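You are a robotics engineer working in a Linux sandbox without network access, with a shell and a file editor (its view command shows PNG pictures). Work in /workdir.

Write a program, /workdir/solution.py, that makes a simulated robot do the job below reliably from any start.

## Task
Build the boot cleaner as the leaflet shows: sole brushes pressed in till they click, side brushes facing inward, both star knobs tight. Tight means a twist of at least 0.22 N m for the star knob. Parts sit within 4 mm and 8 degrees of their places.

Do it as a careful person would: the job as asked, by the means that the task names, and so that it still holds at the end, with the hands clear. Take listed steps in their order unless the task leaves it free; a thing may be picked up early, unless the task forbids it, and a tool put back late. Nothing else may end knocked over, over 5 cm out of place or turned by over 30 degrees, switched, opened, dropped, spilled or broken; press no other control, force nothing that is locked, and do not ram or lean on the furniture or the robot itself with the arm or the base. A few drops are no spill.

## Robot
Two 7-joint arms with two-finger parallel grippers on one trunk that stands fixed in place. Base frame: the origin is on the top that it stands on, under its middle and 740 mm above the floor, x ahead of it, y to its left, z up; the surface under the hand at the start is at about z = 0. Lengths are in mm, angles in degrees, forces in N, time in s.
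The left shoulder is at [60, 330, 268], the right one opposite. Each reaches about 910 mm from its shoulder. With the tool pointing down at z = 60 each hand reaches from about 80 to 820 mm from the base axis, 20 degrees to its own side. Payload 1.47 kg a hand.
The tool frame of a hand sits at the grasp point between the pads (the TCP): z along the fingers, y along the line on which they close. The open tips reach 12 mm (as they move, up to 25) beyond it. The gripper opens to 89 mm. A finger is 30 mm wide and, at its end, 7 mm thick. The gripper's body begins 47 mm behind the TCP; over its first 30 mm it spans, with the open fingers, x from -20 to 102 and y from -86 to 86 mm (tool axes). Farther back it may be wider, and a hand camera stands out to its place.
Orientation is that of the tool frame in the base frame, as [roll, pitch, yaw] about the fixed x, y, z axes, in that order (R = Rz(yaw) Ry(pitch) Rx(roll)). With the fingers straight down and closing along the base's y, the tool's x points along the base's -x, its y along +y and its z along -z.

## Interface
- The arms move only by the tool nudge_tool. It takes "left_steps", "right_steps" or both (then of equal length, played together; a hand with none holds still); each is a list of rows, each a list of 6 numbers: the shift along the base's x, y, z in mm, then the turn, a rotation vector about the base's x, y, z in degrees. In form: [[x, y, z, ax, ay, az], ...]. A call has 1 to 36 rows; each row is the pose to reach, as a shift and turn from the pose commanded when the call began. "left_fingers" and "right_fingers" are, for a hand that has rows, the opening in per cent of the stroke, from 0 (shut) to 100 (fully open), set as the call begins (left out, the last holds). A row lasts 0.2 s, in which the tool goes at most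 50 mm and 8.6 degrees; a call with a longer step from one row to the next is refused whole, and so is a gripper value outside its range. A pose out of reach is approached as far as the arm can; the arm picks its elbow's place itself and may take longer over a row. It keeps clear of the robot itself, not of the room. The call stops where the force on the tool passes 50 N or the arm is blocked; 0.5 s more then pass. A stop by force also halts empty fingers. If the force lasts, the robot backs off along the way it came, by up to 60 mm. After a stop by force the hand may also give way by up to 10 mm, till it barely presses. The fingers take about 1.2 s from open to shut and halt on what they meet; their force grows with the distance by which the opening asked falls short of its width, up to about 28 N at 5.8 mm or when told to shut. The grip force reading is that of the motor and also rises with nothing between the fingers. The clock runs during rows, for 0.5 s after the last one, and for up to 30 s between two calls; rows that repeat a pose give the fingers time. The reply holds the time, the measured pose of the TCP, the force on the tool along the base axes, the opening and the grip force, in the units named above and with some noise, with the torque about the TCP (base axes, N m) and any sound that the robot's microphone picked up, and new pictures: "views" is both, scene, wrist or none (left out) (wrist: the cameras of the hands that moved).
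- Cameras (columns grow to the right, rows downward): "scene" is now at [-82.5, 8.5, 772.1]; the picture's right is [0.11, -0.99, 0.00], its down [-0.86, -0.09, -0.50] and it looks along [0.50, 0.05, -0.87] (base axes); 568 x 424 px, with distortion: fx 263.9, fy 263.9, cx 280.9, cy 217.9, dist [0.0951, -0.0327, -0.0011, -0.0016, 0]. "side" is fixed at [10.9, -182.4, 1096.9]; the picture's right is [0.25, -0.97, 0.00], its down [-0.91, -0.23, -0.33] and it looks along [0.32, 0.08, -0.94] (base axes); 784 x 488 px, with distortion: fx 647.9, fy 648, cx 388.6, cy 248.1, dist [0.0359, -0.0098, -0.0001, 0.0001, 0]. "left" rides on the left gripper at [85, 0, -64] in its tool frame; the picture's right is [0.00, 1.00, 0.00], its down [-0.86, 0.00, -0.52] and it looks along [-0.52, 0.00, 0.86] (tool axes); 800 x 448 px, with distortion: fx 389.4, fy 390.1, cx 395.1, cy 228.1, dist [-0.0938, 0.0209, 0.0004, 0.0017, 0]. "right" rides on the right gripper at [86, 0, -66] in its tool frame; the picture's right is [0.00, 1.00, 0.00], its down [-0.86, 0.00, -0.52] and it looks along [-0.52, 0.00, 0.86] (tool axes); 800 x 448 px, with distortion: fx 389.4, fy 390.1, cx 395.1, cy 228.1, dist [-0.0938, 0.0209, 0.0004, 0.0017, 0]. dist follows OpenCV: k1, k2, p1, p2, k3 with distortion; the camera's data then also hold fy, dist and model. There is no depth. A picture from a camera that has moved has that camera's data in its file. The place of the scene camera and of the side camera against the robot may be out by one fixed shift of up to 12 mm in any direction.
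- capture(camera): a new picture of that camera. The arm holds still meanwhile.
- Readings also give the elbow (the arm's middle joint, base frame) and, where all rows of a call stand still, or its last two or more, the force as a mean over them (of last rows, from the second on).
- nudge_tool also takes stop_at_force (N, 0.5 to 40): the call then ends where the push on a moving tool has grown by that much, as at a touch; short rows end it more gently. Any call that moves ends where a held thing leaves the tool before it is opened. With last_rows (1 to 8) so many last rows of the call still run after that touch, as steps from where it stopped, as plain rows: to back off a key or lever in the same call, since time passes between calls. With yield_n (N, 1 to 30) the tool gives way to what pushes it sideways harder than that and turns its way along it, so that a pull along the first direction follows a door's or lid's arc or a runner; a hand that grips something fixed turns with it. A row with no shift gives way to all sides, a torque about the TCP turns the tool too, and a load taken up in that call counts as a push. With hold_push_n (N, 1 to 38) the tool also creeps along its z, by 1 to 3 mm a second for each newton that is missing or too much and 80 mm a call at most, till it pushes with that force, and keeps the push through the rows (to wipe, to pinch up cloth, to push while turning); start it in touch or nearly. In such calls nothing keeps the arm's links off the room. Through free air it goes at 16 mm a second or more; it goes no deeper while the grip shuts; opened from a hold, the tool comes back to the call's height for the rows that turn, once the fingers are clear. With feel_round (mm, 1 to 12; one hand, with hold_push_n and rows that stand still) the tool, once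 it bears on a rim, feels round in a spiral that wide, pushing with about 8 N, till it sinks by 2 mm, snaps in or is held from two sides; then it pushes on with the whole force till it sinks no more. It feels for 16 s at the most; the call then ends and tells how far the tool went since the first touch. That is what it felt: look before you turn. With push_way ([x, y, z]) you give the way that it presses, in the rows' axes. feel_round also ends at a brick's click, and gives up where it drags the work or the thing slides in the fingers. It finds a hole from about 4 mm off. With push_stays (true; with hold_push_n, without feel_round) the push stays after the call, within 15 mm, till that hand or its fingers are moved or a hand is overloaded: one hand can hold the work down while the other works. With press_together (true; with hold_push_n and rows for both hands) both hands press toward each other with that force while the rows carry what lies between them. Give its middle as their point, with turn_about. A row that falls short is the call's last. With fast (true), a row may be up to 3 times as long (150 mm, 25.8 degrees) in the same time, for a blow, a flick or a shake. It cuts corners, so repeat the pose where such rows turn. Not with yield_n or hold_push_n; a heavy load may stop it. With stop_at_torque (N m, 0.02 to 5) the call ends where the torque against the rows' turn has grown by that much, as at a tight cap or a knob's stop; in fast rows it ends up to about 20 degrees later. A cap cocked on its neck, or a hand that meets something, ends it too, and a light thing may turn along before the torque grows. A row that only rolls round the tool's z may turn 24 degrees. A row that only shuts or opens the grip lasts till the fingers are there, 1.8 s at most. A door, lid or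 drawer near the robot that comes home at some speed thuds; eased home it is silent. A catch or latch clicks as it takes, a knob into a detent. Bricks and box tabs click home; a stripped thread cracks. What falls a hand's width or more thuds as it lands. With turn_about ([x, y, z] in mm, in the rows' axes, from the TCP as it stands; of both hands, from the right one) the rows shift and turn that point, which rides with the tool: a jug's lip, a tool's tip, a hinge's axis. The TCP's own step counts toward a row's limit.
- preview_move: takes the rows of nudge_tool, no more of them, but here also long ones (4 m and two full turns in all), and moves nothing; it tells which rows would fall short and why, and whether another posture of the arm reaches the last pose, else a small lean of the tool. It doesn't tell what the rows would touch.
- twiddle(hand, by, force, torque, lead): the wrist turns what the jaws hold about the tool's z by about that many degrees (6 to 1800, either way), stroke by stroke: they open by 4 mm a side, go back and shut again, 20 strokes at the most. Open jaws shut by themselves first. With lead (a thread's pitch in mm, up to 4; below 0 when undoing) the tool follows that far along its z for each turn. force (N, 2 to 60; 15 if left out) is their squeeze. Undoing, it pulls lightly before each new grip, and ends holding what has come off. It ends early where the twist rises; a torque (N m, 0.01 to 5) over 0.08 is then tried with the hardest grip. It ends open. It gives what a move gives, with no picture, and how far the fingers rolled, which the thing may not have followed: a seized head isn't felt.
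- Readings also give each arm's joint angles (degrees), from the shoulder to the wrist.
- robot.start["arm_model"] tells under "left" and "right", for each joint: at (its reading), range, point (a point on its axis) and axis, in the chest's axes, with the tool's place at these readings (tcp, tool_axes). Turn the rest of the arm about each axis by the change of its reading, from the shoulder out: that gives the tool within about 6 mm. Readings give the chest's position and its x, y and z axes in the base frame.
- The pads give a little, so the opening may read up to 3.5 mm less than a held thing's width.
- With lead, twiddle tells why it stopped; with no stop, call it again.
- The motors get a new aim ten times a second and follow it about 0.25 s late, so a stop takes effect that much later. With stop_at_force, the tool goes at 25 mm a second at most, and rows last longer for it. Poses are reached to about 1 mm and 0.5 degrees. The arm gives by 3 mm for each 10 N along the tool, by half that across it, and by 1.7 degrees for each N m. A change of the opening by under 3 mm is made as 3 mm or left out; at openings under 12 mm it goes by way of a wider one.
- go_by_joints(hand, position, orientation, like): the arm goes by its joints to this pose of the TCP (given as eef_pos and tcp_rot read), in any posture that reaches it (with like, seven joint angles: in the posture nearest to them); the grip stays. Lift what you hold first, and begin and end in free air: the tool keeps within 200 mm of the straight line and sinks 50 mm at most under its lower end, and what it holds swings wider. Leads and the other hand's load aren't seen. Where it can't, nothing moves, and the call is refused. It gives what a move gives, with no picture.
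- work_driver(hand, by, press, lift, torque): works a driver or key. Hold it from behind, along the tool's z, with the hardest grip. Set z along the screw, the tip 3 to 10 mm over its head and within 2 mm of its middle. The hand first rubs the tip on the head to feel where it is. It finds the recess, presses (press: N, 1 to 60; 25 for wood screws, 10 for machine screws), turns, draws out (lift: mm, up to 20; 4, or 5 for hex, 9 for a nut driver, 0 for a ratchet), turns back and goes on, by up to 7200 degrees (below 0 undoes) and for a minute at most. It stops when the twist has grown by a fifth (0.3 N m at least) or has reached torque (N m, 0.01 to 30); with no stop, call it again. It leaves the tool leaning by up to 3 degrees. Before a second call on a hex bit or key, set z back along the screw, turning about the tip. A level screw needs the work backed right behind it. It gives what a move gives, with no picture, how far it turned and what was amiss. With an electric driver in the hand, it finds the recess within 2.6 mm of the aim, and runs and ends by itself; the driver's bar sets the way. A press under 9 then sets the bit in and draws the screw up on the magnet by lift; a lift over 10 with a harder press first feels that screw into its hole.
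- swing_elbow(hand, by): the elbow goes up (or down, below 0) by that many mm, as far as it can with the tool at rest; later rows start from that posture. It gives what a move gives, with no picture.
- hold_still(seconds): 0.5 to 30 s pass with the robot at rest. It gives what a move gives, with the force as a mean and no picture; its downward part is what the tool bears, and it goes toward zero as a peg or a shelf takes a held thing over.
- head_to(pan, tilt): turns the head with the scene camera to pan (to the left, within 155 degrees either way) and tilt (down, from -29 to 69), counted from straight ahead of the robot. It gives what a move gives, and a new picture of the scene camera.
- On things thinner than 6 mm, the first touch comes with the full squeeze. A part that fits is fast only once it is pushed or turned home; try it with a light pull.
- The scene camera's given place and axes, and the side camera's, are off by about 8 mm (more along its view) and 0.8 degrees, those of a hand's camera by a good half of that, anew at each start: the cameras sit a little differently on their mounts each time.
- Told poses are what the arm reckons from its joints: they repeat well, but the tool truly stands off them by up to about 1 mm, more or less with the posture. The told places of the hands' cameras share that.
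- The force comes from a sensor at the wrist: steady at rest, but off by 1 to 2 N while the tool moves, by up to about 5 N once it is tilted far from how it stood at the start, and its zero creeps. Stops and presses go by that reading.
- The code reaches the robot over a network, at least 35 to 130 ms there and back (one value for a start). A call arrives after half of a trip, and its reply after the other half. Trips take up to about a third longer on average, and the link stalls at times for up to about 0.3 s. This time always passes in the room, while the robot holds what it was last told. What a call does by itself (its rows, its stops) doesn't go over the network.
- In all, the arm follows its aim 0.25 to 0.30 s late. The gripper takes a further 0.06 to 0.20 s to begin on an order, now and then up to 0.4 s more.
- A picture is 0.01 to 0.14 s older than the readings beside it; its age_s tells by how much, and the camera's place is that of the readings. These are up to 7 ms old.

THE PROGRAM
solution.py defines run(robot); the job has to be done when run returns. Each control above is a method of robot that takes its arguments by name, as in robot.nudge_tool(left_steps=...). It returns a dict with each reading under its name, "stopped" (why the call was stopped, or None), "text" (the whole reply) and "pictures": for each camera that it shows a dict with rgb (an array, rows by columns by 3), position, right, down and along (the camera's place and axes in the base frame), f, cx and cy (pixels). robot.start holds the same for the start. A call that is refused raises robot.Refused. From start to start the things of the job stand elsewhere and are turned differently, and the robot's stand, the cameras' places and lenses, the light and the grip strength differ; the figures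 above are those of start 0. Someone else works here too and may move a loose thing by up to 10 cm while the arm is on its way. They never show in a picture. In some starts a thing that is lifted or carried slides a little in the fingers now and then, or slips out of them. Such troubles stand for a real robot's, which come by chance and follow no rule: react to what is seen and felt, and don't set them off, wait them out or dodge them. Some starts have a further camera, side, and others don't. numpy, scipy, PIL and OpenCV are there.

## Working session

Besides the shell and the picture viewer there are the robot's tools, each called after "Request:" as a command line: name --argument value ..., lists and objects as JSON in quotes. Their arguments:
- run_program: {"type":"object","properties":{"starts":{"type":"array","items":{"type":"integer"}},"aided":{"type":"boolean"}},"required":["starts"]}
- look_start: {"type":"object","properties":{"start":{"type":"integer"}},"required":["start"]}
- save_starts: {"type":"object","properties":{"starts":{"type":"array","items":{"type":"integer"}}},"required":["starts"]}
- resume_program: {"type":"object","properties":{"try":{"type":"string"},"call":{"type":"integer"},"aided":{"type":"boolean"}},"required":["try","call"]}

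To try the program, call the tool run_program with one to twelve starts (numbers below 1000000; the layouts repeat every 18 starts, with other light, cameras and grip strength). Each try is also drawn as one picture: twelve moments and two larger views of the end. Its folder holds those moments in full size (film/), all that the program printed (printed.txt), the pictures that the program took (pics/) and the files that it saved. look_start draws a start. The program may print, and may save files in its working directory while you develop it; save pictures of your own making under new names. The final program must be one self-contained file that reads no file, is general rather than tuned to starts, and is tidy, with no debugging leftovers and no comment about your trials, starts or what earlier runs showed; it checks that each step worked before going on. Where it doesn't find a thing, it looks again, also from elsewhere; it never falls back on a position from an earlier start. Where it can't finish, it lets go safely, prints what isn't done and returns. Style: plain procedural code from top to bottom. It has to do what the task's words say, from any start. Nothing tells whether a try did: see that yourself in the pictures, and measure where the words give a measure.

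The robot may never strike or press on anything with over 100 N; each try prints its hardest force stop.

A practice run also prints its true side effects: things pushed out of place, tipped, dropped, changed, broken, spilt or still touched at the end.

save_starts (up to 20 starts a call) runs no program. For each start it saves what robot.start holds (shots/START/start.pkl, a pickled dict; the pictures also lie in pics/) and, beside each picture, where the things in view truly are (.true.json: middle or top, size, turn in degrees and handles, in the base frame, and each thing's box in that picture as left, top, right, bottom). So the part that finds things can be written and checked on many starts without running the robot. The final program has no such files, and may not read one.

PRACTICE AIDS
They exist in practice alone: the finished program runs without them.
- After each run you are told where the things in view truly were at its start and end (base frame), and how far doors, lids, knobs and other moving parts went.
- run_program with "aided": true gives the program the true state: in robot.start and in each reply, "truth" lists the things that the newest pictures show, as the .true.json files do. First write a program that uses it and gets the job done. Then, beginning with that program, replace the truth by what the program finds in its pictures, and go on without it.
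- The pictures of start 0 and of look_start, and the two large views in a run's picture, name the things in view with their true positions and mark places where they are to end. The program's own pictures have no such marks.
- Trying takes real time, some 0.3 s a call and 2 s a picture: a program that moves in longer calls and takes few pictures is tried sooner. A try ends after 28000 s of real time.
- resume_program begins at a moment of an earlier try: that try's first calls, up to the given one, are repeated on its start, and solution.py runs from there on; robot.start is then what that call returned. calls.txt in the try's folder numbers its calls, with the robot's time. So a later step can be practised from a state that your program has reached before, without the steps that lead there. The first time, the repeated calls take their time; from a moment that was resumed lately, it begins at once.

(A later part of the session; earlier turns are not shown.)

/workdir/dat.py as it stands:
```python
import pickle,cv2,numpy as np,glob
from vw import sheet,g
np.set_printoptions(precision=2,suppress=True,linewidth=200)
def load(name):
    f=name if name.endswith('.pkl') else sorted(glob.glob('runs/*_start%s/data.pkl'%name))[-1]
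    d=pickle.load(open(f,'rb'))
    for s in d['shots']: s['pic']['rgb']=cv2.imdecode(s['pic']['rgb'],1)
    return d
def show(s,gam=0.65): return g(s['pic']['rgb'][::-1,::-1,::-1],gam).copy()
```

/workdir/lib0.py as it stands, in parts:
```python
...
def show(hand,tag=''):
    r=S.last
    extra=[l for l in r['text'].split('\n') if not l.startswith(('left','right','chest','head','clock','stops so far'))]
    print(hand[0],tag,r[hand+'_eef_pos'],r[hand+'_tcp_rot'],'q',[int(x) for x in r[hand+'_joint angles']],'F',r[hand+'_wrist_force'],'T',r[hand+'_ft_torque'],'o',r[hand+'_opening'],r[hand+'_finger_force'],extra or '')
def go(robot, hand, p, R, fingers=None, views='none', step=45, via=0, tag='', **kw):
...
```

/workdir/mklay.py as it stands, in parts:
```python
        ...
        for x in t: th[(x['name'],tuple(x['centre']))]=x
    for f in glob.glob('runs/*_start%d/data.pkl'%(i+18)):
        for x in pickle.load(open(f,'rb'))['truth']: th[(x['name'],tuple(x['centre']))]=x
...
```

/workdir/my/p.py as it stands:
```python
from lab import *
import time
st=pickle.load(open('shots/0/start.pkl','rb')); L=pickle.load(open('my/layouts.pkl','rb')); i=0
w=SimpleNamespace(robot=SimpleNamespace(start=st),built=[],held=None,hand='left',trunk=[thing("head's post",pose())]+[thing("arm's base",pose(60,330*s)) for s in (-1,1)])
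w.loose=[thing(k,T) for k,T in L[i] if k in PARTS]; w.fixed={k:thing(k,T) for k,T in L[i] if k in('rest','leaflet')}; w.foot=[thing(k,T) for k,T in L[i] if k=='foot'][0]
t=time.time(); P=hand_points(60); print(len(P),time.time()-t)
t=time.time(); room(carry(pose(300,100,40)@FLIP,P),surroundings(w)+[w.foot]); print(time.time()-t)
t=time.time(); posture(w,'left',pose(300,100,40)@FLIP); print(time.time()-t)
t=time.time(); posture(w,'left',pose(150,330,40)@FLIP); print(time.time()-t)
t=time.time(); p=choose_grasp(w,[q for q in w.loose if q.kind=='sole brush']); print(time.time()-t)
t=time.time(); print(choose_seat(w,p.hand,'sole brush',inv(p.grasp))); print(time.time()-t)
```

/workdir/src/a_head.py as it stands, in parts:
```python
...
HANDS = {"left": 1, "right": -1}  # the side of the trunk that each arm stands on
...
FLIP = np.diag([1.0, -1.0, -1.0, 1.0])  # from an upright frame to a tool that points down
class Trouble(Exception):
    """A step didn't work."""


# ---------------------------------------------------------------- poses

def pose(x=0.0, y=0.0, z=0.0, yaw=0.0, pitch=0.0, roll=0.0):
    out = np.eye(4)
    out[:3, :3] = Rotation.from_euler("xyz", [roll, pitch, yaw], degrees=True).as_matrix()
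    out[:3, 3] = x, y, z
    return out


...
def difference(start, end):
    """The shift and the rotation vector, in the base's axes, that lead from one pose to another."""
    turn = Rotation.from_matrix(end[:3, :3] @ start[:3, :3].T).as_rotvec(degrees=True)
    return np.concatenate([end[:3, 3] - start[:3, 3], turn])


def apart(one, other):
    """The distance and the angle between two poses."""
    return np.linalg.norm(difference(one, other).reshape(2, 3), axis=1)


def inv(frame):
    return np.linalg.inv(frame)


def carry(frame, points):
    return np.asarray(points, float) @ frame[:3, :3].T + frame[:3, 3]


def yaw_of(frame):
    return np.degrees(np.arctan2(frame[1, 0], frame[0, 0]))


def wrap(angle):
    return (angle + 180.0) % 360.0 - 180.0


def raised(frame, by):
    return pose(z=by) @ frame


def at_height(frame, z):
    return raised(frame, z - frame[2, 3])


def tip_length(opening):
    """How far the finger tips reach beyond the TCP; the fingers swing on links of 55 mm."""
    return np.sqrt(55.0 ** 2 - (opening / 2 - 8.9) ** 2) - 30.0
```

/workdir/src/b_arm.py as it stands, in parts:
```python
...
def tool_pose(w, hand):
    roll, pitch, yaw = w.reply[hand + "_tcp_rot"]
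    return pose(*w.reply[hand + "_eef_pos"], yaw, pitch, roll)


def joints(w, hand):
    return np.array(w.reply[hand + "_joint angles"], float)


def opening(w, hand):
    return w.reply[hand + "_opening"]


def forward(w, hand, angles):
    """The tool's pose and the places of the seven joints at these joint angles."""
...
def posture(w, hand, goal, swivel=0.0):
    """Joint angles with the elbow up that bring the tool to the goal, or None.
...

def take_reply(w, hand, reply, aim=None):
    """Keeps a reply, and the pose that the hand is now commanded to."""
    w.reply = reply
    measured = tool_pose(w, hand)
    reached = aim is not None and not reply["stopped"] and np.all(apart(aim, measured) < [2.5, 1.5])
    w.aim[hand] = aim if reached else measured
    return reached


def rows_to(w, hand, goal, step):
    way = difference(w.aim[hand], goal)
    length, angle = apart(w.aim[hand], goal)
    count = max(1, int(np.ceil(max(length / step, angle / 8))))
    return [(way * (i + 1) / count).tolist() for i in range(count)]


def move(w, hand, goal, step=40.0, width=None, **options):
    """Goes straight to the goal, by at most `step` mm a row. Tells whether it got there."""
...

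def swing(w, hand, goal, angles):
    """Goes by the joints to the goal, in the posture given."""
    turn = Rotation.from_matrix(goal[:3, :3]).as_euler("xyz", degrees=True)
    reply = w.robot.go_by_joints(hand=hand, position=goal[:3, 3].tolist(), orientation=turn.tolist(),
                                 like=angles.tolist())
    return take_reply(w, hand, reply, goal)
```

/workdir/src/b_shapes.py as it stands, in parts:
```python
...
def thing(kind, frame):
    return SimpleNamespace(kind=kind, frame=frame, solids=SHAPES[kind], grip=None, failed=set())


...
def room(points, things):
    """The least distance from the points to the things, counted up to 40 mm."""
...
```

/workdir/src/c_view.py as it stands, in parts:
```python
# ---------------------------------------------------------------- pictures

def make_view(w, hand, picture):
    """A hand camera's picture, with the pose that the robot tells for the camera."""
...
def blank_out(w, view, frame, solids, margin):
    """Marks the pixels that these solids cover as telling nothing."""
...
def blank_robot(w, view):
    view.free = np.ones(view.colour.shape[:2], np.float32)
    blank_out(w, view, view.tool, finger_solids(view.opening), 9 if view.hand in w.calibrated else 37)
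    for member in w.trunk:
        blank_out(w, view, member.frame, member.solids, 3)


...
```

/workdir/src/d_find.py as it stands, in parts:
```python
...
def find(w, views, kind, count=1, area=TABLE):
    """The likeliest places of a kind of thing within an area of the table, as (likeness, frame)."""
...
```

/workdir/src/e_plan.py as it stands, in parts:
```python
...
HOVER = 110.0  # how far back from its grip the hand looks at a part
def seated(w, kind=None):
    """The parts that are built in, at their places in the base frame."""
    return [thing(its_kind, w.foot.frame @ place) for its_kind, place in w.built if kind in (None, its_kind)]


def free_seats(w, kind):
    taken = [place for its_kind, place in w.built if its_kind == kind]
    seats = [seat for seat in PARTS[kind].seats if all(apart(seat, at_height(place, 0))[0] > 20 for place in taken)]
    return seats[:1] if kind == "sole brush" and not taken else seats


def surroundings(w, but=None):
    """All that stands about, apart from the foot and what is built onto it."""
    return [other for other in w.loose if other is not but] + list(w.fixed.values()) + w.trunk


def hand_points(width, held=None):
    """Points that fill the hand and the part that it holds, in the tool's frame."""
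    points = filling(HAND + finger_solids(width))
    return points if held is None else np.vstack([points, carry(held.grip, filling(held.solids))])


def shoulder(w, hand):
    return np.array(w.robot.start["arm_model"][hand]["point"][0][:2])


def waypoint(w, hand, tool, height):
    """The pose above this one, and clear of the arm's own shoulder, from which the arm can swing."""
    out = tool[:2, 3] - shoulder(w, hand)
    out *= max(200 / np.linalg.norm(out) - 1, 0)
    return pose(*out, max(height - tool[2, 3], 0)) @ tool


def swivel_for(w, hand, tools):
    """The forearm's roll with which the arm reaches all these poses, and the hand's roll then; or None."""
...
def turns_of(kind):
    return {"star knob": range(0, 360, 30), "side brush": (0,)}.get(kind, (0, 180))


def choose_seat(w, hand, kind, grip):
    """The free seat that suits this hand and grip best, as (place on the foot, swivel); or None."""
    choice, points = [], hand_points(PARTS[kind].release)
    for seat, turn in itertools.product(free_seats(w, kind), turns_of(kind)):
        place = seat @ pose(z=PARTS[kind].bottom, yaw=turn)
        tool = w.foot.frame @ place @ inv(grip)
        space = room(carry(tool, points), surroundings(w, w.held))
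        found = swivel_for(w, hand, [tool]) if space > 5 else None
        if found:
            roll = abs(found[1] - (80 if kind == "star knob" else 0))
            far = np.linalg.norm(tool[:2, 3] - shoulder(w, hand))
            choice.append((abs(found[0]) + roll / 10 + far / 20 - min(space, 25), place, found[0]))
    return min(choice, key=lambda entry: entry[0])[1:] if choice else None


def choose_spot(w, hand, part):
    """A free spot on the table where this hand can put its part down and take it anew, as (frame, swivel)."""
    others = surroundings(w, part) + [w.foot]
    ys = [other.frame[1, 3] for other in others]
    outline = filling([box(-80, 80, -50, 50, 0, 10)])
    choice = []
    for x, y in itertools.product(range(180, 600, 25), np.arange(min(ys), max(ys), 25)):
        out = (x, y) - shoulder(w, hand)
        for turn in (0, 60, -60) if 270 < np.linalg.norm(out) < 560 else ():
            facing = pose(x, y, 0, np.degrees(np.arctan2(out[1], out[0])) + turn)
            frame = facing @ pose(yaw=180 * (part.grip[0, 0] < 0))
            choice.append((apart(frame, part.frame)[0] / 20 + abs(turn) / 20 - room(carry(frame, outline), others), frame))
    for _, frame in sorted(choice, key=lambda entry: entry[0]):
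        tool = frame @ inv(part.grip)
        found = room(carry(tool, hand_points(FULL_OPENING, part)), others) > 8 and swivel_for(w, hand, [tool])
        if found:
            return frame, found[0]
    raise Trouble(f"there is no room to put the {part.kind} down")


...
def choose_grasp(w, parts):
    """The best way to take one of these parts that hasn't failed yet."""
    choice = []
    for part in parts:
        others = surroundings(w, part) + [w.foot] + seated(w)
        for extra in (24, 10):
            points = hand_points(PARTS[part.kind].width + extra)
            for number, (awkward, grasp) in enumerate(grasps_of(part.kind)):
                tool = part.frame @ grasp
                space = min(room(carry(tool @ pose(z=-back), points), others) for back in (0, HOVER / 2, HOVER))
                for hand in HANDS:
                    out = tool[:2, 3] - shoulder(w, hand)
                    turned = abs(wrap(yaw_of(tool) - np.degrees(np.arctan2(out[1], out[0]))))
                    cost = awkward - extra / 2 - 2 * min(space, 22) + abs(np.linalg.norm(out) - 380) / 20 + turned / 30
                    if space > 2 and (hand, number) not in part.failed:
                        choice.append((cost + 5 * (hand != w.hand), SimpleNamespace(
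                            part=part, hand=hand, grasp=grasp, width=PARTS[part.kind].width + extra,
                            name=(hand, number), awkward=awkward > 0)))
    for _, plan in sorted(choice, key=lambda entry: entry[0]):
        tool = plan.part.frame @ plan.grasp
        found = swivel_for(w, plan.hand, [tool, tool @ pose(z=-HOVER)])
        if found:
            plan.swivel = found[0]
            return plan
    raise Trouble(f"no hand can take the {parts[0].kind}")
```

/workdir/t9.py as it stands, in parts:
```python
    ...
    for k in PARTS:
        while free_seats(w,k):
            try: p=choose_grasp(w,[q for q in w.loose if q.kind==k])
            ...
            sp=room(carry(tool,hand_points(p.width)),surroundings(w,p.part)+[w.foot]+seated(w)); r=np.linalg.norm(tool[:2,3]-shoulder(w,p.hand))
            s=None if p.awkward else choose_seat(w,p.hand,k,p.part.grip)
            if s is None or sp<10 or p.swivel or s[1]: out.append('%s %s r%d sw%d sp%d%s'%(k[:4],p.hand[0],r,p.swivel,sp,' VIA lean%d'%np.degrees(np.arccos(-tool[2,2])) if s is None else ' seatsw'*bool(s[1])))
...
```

```bash
cd /workdir; sed -i 's/        while free_seats(w,k):/        for _ in range(6):\n            if not free_seats(w,k): break/' t9.py; (timeout 300 python3 -u t9.py 9 10 11 12 > my/o1.txt 2>&1 & timeout 300 python3 -u t9.py 13 14 15 16 17 > my/o2.txt 2>&1; wait); cat my/o1.txt my/o2.txt; cp my/p.py p.py; python3 p.py | head -6
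```

```text
9 16 s sole r r333 sw-168 sp20 | star r r177 sw-168 sp40
10 16 s sole l r198 sw-168 sp40 | rain r r181 sw168 sp12 | star l r162 sw-168 sp36
11 15 s star l r218 sw168 sp40
12 17 s sole l r286 sw-168 sp40 | rain r r153 sw-168 sp10 | rain l r245 sw168 sp16 VIA lean14 | rain r r212 sw168 sp29
13 23 s side l r227 sw0 sp40 VIA lean0 | side l r520 sw0 sp40 VIA lean0 | side l r520 sw0 sp40 VIA lean0 | side l r520 sw0 sp40 VIA lean0 | side l r520 sw0 sp40 VIA lean0 | rain l r145 sw168 sp20 | rain r r204 sw168 sp40
14 15 s sole l r271 sw-168 sp40 | sole r r191 sw-168 sp33 | star r r220 sw-168 sp29 | star l r181 sw-168 sp28
15 17 s sole l r335 sw168 sp40 | sole l r225 sw168 sp40 | rain r r157 sw168 sp25 | star r r219 sw168 sp40
16 15 s side l r188 sw168 sp40 | rain r r149 sw168 sp6 | star r r174 sw-168 sp40
17 15 s sole l r333 sw0 sp7 | sole r r159 sw-168 sp14 | rain l r182 sw168 sp40
1648 0.0011677742004394531
0.003383636474609375
0.012042045593261719
0.026914596557617188
1.8888745307922363
(array([[-1. , -0. ,  0. ,  0. ],
```

```bash
cd /workdir; python3 - <<'E'
s=open('src/e_plan.py').read()
a=s.index('    for _, plan in sorted(choice, key=lambda entry: entry[0]):\n        tool = plan.part.frame')
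s=s[:a]+'''    best, best_cost = None, np.inf
    for cost, plan in sorted(choice, key=lambda entry: entry[0]):
        tool = plan.part.frame @ plan.grasp
        found = cost < best_cost and swivel_for(w, plan.hand, [tool, tool @ pose(z=-HOVER)])
        if found:
            plan.swivel = found[0]
            seat = None if plan.awkward else choose_seat(w, plan.hand, plan.part, inv(plan.grasp))
            cost += 20 * bool(plan.swivel) + (30 * bool(seat[1]) if seat else 100 * (not plan.awkward))
            if cost < best_cost:
                best, best_cost = plan, cost
    if best is None:
        raise Trouble(f"no hand can take the {parts[0].kind}")
    return best


'''
s=s.replace('''def choose_seat(w, hand, kind, grip):
    """The free seat that suits this hand and grip best, as (place on the foot, swivel); or None."""
''','''def choose_seat(w, hand, part, grip):
    """The free seat that suits this hand and grip best, as (place on the foot, swivel); or None."""
    kind = part.kind
''').replace("surroundings(w, w.held))","surroundings(w, part))")
open('src/e_plan.py','w').write(s)
E
sed -i 's/choose_seat(w,p.hand,k,p.part.grip)/choose_seat(w,p.hand,p.part,p.part.grip)/' t9.py; (timeout 300 python3 -u t9.py 9 12 13 14 15 > my/o1.txt 2>&1 & timeout 300 python3 -u t9.py 1 5 6 7 > my/o2.txt 2>&1; wait); cat my/o1.txt my/o2.txt; python3 - <<'E'
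from lab import *
L=pickle.load(open('my/layouts.pkl','rb')); print([(k[:4],T[:2,3].round().tolist(),round(yaw_of(T))) for k,T in L[13] if k in('foot','side brush','leaflet')])
E
```

```text
9 23 s sole r r333 sw-168 sp20 | star r r177 sw-168 sp40
12 17 s sole l r350 sw0 sp7 | rain r r153 sw-168 sp10 | rain r r411 sw0 sp2 VIA lean0
13 17 s rain l r145 sw168 sp20 | rain r r204 sw168 sp40
14 21 s sole l r335 sw0 sp7 | sole r r191 sw-168 sp33 | star l r181 sw-168 sp28
15 32 s sole l r335 sw168 sp40 | sole l r225 sw168 sp40 | rain r r157 sw168 sp25 | star r r219 sw168 sp40
1 17 s sole l r266 sw0 sp7 | rain l r173 sw168 sp22 | rain r r178 sw168 sp40 | star l r392 sw0 sp8
5 17 s sole r r264 sw0 sp6 | sole l r146 sw168 sp4 | rain r r148 sw-168 sp21 VIA lean14
6 19 s rain r r382 sw0 sp9 | rain l r218 sw-168 sp7 | star l r124 sw0 sp33 VIA lean26
7 23 s rain r r182 sw168 sp37 | rain l r440 sw0 sp23 VIA lean0 | star r r196 sw-168 sp15 | star r r131 sw-168 sp21 VIA lean25
[('foot', [372.0, 150.0], 0), ('side', [222.0, 490.0], -45), ('side', [423.0, -130.0], 105), ('leaf', [629.0, -190.0], 6)]
```

```bash
cd /workdir; cat > src/f_see.py <<'E'
# ---------------------------------------------------------------- getting about and looking

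FLAT = (10, 10, 0, 0, 0, 10)  # the slack of a thing that lies on the table
SURVEYS = (  # x, y, yaw and pitch of the left hand; the right hand mirrors them
    ((380, 470, -90, 28), (500, 380, 0, 28), (330, 260, 90, 28), (250, 130, 0, 20), (480, 60, -90, 28)),
    ((260, 560, 60, 24), (520, 480, -60, 28), (560, 200, 70, 30), (280, 340, -20, 14), (330, 40, -70, 24)),
)


def travel(w, hand, goal, swivel=0.0, width=None):
    """Rises, swings over by the joints and comes down to the goal. Tells whether it got there."""
    held = w.held if hand == w.hand else None
    points = hand_points(max(opening(w, hand), width or 0), held)
    others = surroundings(w, held) + ([w.foot] + seated(w) if w.foot else [])
    hang = points[:, 2].max()
    for floor in (160, 220, 300):
        move(w, hand, waypoint(w, hand, w.aim[hand], floor + hang), width=width)
        end = waypoint(w, hand, goal, floor + hang)
        angles = posture(w, hand, end, swivel)
        if angles is None:
            continue
        path = (forward(w, hand, between)[0] for between in np.linspace(joints(w, hand), angles, 16))
        if min(room(carry(tool, points), others) for tool in path) < (15 if floor < 300 else 0):
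            continue
        try:
            swing(w, hand, end, angles)
        except w.robot.Refused:
            continue
        if in_reach(w, hand, goal):
            return move(w, hand, goal, step=25)
    return False


def park(w, hand):
    """Brings a hand to its own side, out of the other's way."""
    side = HANDS[hand]
    goal = pose(220, 770 * side, 400, 70 * side) @ FLIP
    if apart(w.aim[hand], goal)[0] > 20 and not travel(w, hand, goal):
        raise Trouble(f"the {hand} hand can't get out of the way")


def use(w, hand):
    """Makes this the hand that works, and parks the other one."""
    park(w, next(name for name in HANDS if name != hand))
    w.hand = hand


def look(w):
    w.reply = {**w.reply, **w.robot.capture(camera=w.hand)}
    return make_view(w, w.hand, w.reply["pictures"][w.hand])


def look_round(w, places):
    """Pictures of the table from above, by both hands."""
    views = []
    for hand in sorted(HANDS, key=lambda name: name != w.hand):
        use(w, hand)
        for x, y, yaw, pitch in places:
            goal = pose(x, y * HANDS[hand], 390, yaw * HANDS[hand]) @ FLIP @ pose(pitch=pitch)
            if travel(w, hand, goal, width=0):
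                views.append(look(w))
    return views


def best_fit(w, views, starts, solids, slack, reaches=(6, 4, 3, 2), others=()):
    return max((fit(w, views, start, solids, slack, reaches, others) for start in starts), key=lambda found: found[1])


def settle(w, views, kind, frame):
    """Fits a part that lies on the table, from about where it is."""
    turns = {"star knob": (-20, 0, 20), "sole brush": (-3, 0, 3)}.get(kind, (0,))
    return best_fit(w, views, [frame @ pose(yaw=turn) for turn in turns], SHAPES[kind], FLAT, (8, 5, 3, 2))


def calibrate(w, hand, views):
    """Looks at the foot from several sides, and fits its place together with the camera's seat on the hand."""
    use(w, hand)
    for height, yaw in ((290, -130), (190, -130), (190, -40), (190, 50), (290, 80)):
        goal = pose(*w.foot.frame[:2, 3], height, yaw * HANDS[hand]) @ FLIP @ pose(pitch=10)
        if travel(w, hand, goal, width=0):
            views.append(look(w))
    own = [view for view in views if view.hand == hand]
    frame, _ = fit(w, own, w.foot.frame, [PLATE], FLAT, (30, 15, 8, 5), name="green", calibrate=True)
    frame, _ = best_fit(w, own, [frame, frame @ pose(-13, yaw=180)], FOOT, FLAT, (4, 3))
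    w.foot.frame, share = fit(w, own, frame, FOOT, FLAT, (4, 3, 2, 2), calibrate=True)
    if share < 0.55:
        raise Trouble(f"the {hand} hand's pictures of the foot don't agree")
    w.calibrated.add(hand)
    for view in own:
        blank_robot(w, view)


def list_parts(w, views):
    """Finds the loose parts in the pictures. Tells whether none is missing."""
    for view, other in itertools.product(views, seated(w) + [w.fixed["leaflet"]] * ("leaflet" in w.fixed)):
        blank_out(w, view, other.frame, other.solids, 3)
    w.loose = []
    for kind in PARTS:
        wanted = len(PARTS[kind].seats) - len(seated(w, kind))
        for likeness, frame in find(w, views, kind, wanted) if wanted else ():
            if likeness > 0.45:
                w.loose.append(thing(kind, settle(w, views, kind, frame)[0]))
                if kind == "mud bar":
                    w.fixed["rest"] = thing("rest", at_height(w.loose[-1].frame, 0))
    return len(w.loose) + len(w.built) == sum(len(data.seats) for data in PARTS.values())


def survey(w):
    """Finds the foot, the leaflet and the loose parts; looks again from elsewhere while any is missing."""
    views = []
    for places in SURVEYS:
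        views += look_round(w, places)
        likeness, frame = find(w, views, "leaflet")[0]
        if likeness > 0.45:
            w.fixed["leaflet"] = thing("leaflet", frame)
        if w.foot is None:
            likeness, frame = find(w, views, "foot")[0]
            if likeness < 0.6:
                continue
            w.foot = thing("foot", frame)
            for hand in sorted(HANDS, key=lambda name: name != w.hand):
                calibrate(w, hand, views)
        if list_parts(w, views):
            return
    if w.foot is None:
        raise Trouble("the foot isn't to be seen")


def around(frame, by):
    x, y = frame[:2, 3]
    return x - by, x + by, y - by, y + by


def see_part(w, part):
    """Finds a part again in a picture from above it, and notes where it is now. Tells whether it is there."""
    view = look(w)
    others = [other for other in w.loose + seated(w) if other is not part and other.kind == part.kind]
    found = [frame for likeness, frame in find(w, [view], part.kind, 3, around(part.frame, 130))
             if likeness > 0.5 and all(apart(at_height(frame, 0), at_height(other.frame, 0))[0] > 20 for other in others)]
    if not found:
        return False
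    frame, _ = settle(w, [view], part.kind, min(found, key=lambda frame: apart(frame, part.frame)[0]))
    turns = range(0, 360, 60) if part.kind == "star knob" else turns_of(part.kind)
    part.frame = min((frame @ pose(yaw=turn) for turn in turns), key=lambda frame: apart(frame, part.frame)[1])
    if part.kind == "mud bar":
        w.fixed["rest"].frame = at_height(part.frame, 0)
    return True


def see_grip(w, view):
    """Measures how the held part sits between the pads, where it can slide and tip."""
    part = w.held
    frame = view.tool @ part.grip
    starts = [frame @ pose(x, 0, z) for x, z in ((0, 0), (-4, 0), (4, 0), (0, -4))]
    frame, share = best_fit(w, [view], starts, part.solids, (3, 0.3, 3, 0, 3, 10 * (part.kind == "star knob")), (8, 5, 3, 2))
    if share > 0.4:
        part.grip = inv(view.tool) @ frame
    return share > 0.4


def see_foot(w, view):
    """Measures the foot's place, past what is held and what is built onto it. Tells whether it was there."""
    if w.held:
        blank_out(w, view, view.tool @ w.held.grip, w.held.solids, 15)
    frame, share = fit(w, [view], w.foot.frame, FOOT, (5, 5, 0.5, 0, 0, 3), others=seated(w) + [
        other for other in w.loose if other is not w.held])
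    if share > 0.45:
        w.foot.frame = frame
    return share > 0.45


E
cat > src/g_steps.py <<'E'
# ---------------------------------------------------------------- the steps

SEARCH = [(0.0, 0.0)] + [(radius * np.cos(angle), radius * np.sin(angle)) for radius, count in ((1.1, 6), (2.2, 12))
                         for angle in np.arange(count) * 2 * np.pi / count]


def set_fingers(w, width):
    move(w, w.hand, w.aim[w.hand], width=width)


def take(w, plan):
    """Looks at a part from above, grips it and lifts it. Tells whether the hand now holds it."""
    part, hand, back = plan.part, plan.hand, pose(z=-HOVER)
    use(w, hand)
    if not travel(w, hand, part.frame @ plan.grasp @ back, plan.swivel, plan.width):
        part.failed.add(plan.name)
        return False
    expected = part.frame
    if not see_part(w, part):
        raise Lost(f"the {part.kind} isn't where it was")
    if np.any(apart(expected, part.frame) > [12, 35 if part.kind == "star knob" else 8]):
        part.failed.clear()
        return False
    if part.kind == "star knob":
        plan.grasp = pose(yaw=yaw_of(expected) - yaw_of(part.frame)) @ plan.grasp
    tool = part.frame @ plan.grasp
    if not (move(w, hand, tool @ back) and in_reach(w, hand, tool)):
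        part.failed.add(plan.name)
        return False
    if move(w, hand, tool, step=5, stop_at_force=5):
        frame, share = fit(w, [look(w)], part.frame, part.solids, FLAT)
        if share > 0.4 and apart(frame, part.frame)[0] < 5:
            set_fingers(w, 0)
            if abs(opening(w, hand) - PARTS[part.kind].width) < 2.5:
                view = look(w)
                frame, _ = fit(w, [view], frame, part.solids, FLAT, (10, 6, 4, 2))
                part.grip, w.held = inv(view.tool) @ frame, part
                move(w, hand, raised(w.aim[hand], 20), step=8)
                move(w, hand, tool @ back, step=20)
                return True
            set_fingers(w, plan.width)
    move(w, hand, tool @ back, step=20)
    return False


def let_go(w, rise=60):
    width, w.held = PARTS[w.held.kind].release, None
    set_fingers(w, width)
    move(w, w.hand, raised(w.aim[w.hand], rise), step=15)


def put_down(w):
    """Sets the held part down on a free spot of the table."""
    part = w.held
    frame, swivel = choose_spot(w, w.hand, part)
    if not travel(w, w.hand, raised(frame, HOVER) @ inv(part.grip), swivel):
        raise Trouble(f"the {part.kind} can't be brought to a free spot")
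    see_grip(w, look(w))
    move(w, w.hand, raised(frame, 15) @ inv(part.grip), step=5, stop_at_force=5)
    move(w, w.hand, raised(frame, -5) @ inv(part.grip), step=1.5, stop_at_force=3)
    part.frame = frame
    part.failed.clear()
    let_go(w, HOVER)


def underside(w):
    """The height of the held part over the foot's underside."""
    return (inv(w.foot.frame) @ tool_pose(w, w.hand) @ w.held.grip)[2, 3]


def lower_into(w, place):
    """Lowers the held part into its place on the foot, by sight and touch. Tells whether it went in."""
    part, data = w.held, PARTS[w.held.kind]

    def tool_at(height, shift=(0, 0)):
        return w.foot.frame @ at_height(place, height) @ pose(*shift) @ inv(part.grip)

    move(w, w.hand, tool_at(data.entry + 10), step=15)
    for number, shift in enumerate(SEARCH[:1] + SEARCH):
        if number % 4 < 2:
            view = look(w)
            see_grip(w, view)
            see_foot(w, view)
        move(w, w.hand, tool_at(data.entry + 4, shift), step=5)
        move(w, w.hand, tool_at(data.bottom - 4, shift), step=1.5, stop_at_force=4)
        if underside(w) < data.bottom + min(2.5, (data.entry - data.bottom) / 2):
            return True
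        move(w, w.hand, raised(w.aim[w.hand], data.entry + 5 - underside(w)), step=5)
    return False


def press_home(w, place):
    """Presses on a sole brush's bristles with the shut fingers. Tells whether it clicked."""
    set_fingers(w, 0)
    for along, force in ((0, 26), (0, 38), (35, 38), (-35, 38)):
        if w.clicked:
            break
        turn = 180 * (abs(wrap(yaw_of(w.aim[w.hand]) - yaw_of(w.foot.frame @ place))) > 90)
        touch = w.foot.frame @ place @ pose(along, 0, 38 + tip_length(0), turn) @ FLIP
        move(w, w.hand, raised(touch, 14), step=20)
        move(w, w.hand, raised(touch, -8), step=2, stop_at_force=4)
        take_reply(w, w.hand, w.robot.nudge_tool(**{w.hand + "_steps": [[0] * 6] * 10}, hold_push_n=force))
        move(w, w.hand, raised(touch, 14), step=10)
    return w.clicked


def tighten(w):
    """Screws the held knob down its rod till the twist rises. Tells whether it did."""
    start, w.held = tool_pose(w, w.hand), None
    for _ in range(6):
        take_reply(w, w.hand, w.robot.twiddle(hand=w.hand, by=1800, lead=1.25, torque=0.4))
        if w.reply["stopped"]:
            break
    return "torque" in (w.reply["stopped"] or "") and start[2, 3] - tool_pose(w, w.hand)[2, 3] > 4


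def build_in(w):
    """Carries the held part to a free seat and fits it there. Tells whether it is in."""
    part, hand, data = w.held, w.hand, PARTS[w.held.kind]
    place, swivel = choose_seat(w, hand, part, part.grip)
    if not travel(w, hand, w.foot.frame @ at_height(place, 160) @ inv(part.grip), swivel):
        return False
    view = look(w)
    see_grip(w, view)
    see_foot(w, view)
    w.clicked = False
    if not lower_into(w, place):
        return False
    if part.kind == "star knob":
        done = tighten(w)
        set_fingers(w, data.release)
        move(w, hand, raised(w.aim[hand], 60), step=15)
    else:
        let_go(w, 50)
        done = part.kind != "sole brush" or press_home(w, place)
    w.loose.remove(part)
    w.built.append((part.kind, place))
    if not done:
        print("not done:", part.kind)
    return True


def build(w):
    survey(w)
    for kind in PARTS:
        for _ in range(20):
            if not free_seats(w, kind):
                break
            try:
                parts = [part for part in w.loose if part.kind == kind]
                if not parts:
                    raise Trouble(f"a {kind} isn't to be found")
                plan = choose_grasp(w, parts)
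                if take(w, plan) and (plan.awkward or not choose_seat(w, w.hand, plan.part, plan.part.grip) or not build_in(w)):
                    put_down(w)
            except Lost as lost:
                print(lost)
                w.held = None
                survey(w)


def run(robot):
    w = SimpleNamespace(robot=robot, reply=robot.start, hand="left", held=None, clicked=False, foot=None,
                        loose=[], built=[], fixed={}, calibrated=set(), mount={hand: np.eye(4) for hand in HANDS})
    w.aim = {hand: tool_pose(w, hand) for hand in HANDS}
    w.trunk = [thing("head's post", pose())] + [thing("arm's base", pose(*shoulder(w, hand))) for hand in HANDS]
    try:
        for hand in HANDS:
            move(w, hand, at_height(w.aim[hand], 400))
        build(w)
    except Trouble as trouble:
        print("Not finished:", trouble)
    for hand in HANDS:
        park(w, hand)
E
python3 - <<'E'
s=open('src/a_head.py').read()
s=s.replace('''    """A step didn't work."""
''','''    """A step didn't work."""


class Lost(Trouble):
    """A part isn't where it should be, and has to be looked for."""
''')
open('src/a_head.py','w').write(s)
s=open('src/b_arm.py').read()
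s=s.replace('''    w.aim[hand] = aim if reached else measured
    return reached
''','''    w.aim[hand] = aim if reached else measured
    w.clicked |= "snap" in reply["text"] or "click" in reply["text"]
    if w.held and hand == w.hand and opening(w, hand) < PARTS[w.held.kind].width - 3.5:
        raise Lost(f"the {w.held.kind} slipped out of the fingers")
    return reached
''')
s=s.replace('''def swing(''','''def in_reach(w, hand, goal):
    """Whether the arm can go straight to the goal without meeting the robot or a joint's end."""
    return "fall short" not in w.robot.preview_move(**{hand + "_steps": rows_to(w, hand, goal, 20)[:36]})["text"]


def swing(''')
open('src/b_arm.py','w').write(s)
E
cat > dev_tail.py <<'E'


# ======== development only
import pickle as _pk, time as _tm, traceback as _tb
_S = SimpleNamespace(w=None, log=open('log.txt', 'w'), shots=[], t0=_tm.time())
def _log(*a):
    _S.log.write('%6.1f ' % (_S.w.reply['clock'] if _S.w else 0) + ' '.join(str(x) for x in a) + '\n'); _S.log.flush()
def _f(v, n=1): return '[' + ' '.join('%.*f' % (n, x) for x in np.ravel(v)) + ']'
def _d(a, b): return _f(difference(np.eye(4), inv(a) @ b), 2)
def _wrap(name, after=None, before=None):
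    inner = globals()[name]
    def outer(*a, **k):
        if a and isinstance(a[0], SimpleNamespace) and hasattr(a[0], 'robot'): _S.w = a[0]
        b = before(*a, **k) if before else None
        try: r = inner(*a, **k)
        except Exception as e: _log(name, 'raised', repr(e)); raise
        if after: after(r, b, *a, **k)
        return r
    globals()[name] = outer
def _after_look(v, b, w):
    p = dict(v.picture); p['rgb'] = cv2.imencode('.png', p['rgb'])[1]
    tag = [f.name for f in _tb.extract_stack() if f.name not in ('outer', '_after_look')][-1]
    _S.shots.append(dict(hand=v.hand, tag=tag, pic=p, reply={k: x for k, x in w.reply.items() if k not in ('pictures', 'text')},
        mount=dict(w.mount), foot=w.foot and w.foot.frame, built=list(w.built), held=w.held and (w.held.kind, w.held.grip), loose=[(p.kind, p.frame) for p in w.loose], fixed={k: t.frame for k, t in w.fixed.items()}))
    if tag not in ('look_round', 'calibrate'): _log('  look', len(_S.shots) - 1, tag)
_wrap('look', _after_look)
def _before_reply(w, hand, reply, aim=None):
    heard = reply['text'][reply['text'].index('heard'):][:60].replace('\n', ' ') if 'heard' in reply['text'] else ''
    r, p, y = reply[hand + '_tcp_rot']; m = pose(*reply[hand + '_eef_pos'], y, p, r)
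    e = difference(aim, m) if aim is not None else np.zeros(6)
    if reply['stopped'] or heard or aim is None or np.linalg.norm(e[:3]) > 1.2:
        _log('    reply', hand[0], _f(m[:3, 3]), 'err', _f(e), 'F', _f(reply[hand + '_wrist_force']), 'o', reply[hand + '_opening'], (reply['stopped'] or '')[:70], heard, reply.get('fingers rolled', ''))
_wrap('take_reply', before=_before_reply)
_wrap('choose_grasp', lambda p, b, w, parts: _log('PLAN', p.part.kind, _f(p.part.frame[:2, 3], 0), p.name, 'sw', p.swivel, 'w', p.width, 'awk', p.awkward))
_wrap('choose_spot', lambda r, b, *a: _log('SPOT', _f(r[0][:2, 3], 0), r[1]))
_wrap('travel', lambda r, b, w, h, g, *a, **k: r or _log('  travel failed', h, _f(g[:3, 3], 0)))
_wrap('in_reach', lambda r, b, w, h, g: r or _log('  not in reach', h, _f(g[:3, 3], 0)))
_wrap('take', lambda r, b, w, p: _log(' take', r, _d(inv(p.grasp), p.part.grip) if r else ''))
_wrap('fit', lambda r, b, *a, **k: setattr(_S, 'share', r[1]))
_wrap('best_fit', lambda r, b, *a, **k: setattr(_S, 'share', r[1]))
_wrap('see_part', lambda r, b, w, p: _log('  see_part', r, _d(b, p.frame), '%.2f' % _S.share), lambda w, p: p.frame)
_wrap('see_grip', lambda r, b, w, v: _log('  see_grip', r, _d(b, w.held.grip), '%.2f' % _S.share), lambda w, v: w.held.grip)
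_wrap('see_foot', lambda r, b, w, v: _log('  see_foot', r, _d(b, w.foot.frame), '%.2f' % _S.share), lambda w, v: w.foot.frame)
_wrap('lower_into', lambda r, b, w, p: _log(' lower_into', r, '%.1f' % underside(w), _f(p[:2, 3], 0)))
_wrap('press_home', lambda r, b, *a: _log(' press_home', r))
_wrap('tighten', lambda r, b, *a: _log(' tighten', r))
_wrap('calibrate', lambda r, b, w, h, v: _log('calib', h, _d(np.eye(4), w.mount[h]), _f([*w.foot.frame[:2, 3], yaw_of(w.foot.frame)]), '%.2f' % _S.share))
_wrap('list_parts', lambda r, b, w, v: _log('parts', r, *[p.kind[:4] + _f([*p.frame[:2, 3], yaw_of(p.frame)], 0) for p in w.loose]))
_run = run
def run(robot):
    try: _run(robot)
    finally:
        st = {k: v for k, v in robot.start.items() if k not in ('pictures', 'truth', 'text')}
        _pk.dump(dict(start=st, shots=_S.shots, truth=[]), open('data.pkl', 'wb'))
        print('pictures', len(_S.shots), 'real s', round(_tm.time() - _S.t0))
E
cat > mk.sh <<'E'
#!/bin/sh
cd /workdir; cat src/*.py > solution.py; [ "$1" = final ] || cat dev_tail.py >> solution.py; python3 -m py_compile solution.py && wc -l solution.py
E
chmod +x mk.sh; ./mk.sh
```

```text
1094 solution.py
```

Request:
run_program --starts '[18]' --aided true

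```text
start 18: the program crashed; ended at 177 s after 147 calls; force stops 0; side effects: none; picture: runs/014_start18/film.png
truly, at the start (base frame, mm): boot cleaner foot middle [373.0, 59.0, 55.0], turned -94.0 degrees; side brush middle [650.0, 74.0, 43.0], turned 7.0 degrees; rain cover middle [318.0, -249.0, 8.0], turned -86.0 degrees; side brush middle [339.0, -177.0, 43.0], turned -90.0 degrees; rain cover middle [157.0, -6.0, 8.0], turned 61.0 degrees; mud bar middle [546.0, 21.0, 29.0], turned -92.0 degrees; sole brush middle [307.0, 291.0, 19.0], turned -80.0 degrees; sole brush middle [450.0, 451.0, 19.0], turned -13.0 degrees; sole brush middle [250.0, -342.0, 19.0], turned 70.0 degrees; star knob middle [595.0, 213.0, 12.0], turned 60.0 degrees; star knob middle [180.0, -148.0, 12.0], turned -79.0 degrees; boot cleaner leaflet middle [574.0, -327.0, 133.0], turned -90.0 degrees; slotted rest middle [546.0, 21.0, 9.0], turned -92.0 degrees
truly, at the end (base frame, mm): boot cleaner foot middle [373.0, 59.0, 55.0], turned -94.0 degrees; side brush middle [650.0, 74.0, 43.0], turned 7.0 degrees; rain cover middle [318.0, -249.0, 8.0], turned -86.0 degrees; side brush middle [339.0, -177.0, 43.0], turned -90.0 degrees; rain cover middle [157.0, -6.0, 8.0], turned 61.0 degrees; mud bar middle [546.0, 21.0, 29.0], turned -92.0 degrees; sole brush middle [307.0, 291.0, 19.0], turned -80.0 degrees; sole brush middle [379.0, 59.0, 31.0], turned -95.0 degrees; sole brush middle [250.0, -342.0, 19.0], turned 70.0 degrees; star knob middle [595.0, 213.0, 12.0], turned 60.0 degrees; star knob middle [180.0, -148.0, 12.0], turned -79.0 degrees; slotted rest middle [546.0, 21.0, 9.0], turned -92.0 degrees; boot cleaner leaflet middle [574.0,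 -327.0, 133.0], turned -90.0 degrees
pictures 26 real s 302
Traceback (most recent call last):
  File "solution.py", line 1090, in run
    try: _run(robot)
         ~~~~^^^^^^^
  File "solution.py", line 1035, in run
    build(w)
    ~~~~~^^^
  File "solution.py", line 1019, in build
    if take(w, plan) and (plan.awkward or not choose_seat(w, w.hand, plan.part, plan.part.grip) or not build_in(w)):
                                                                                                       ~~~~~~~~^^^
  File "solution.py", line 1001, in build_in
    w.loose.remove(part)
    ~~~~~~~~~~~~~~^^^^^^
ValueError: The truth value of an array with more than one element is ambiguous. Use a.any() or a.all()
```

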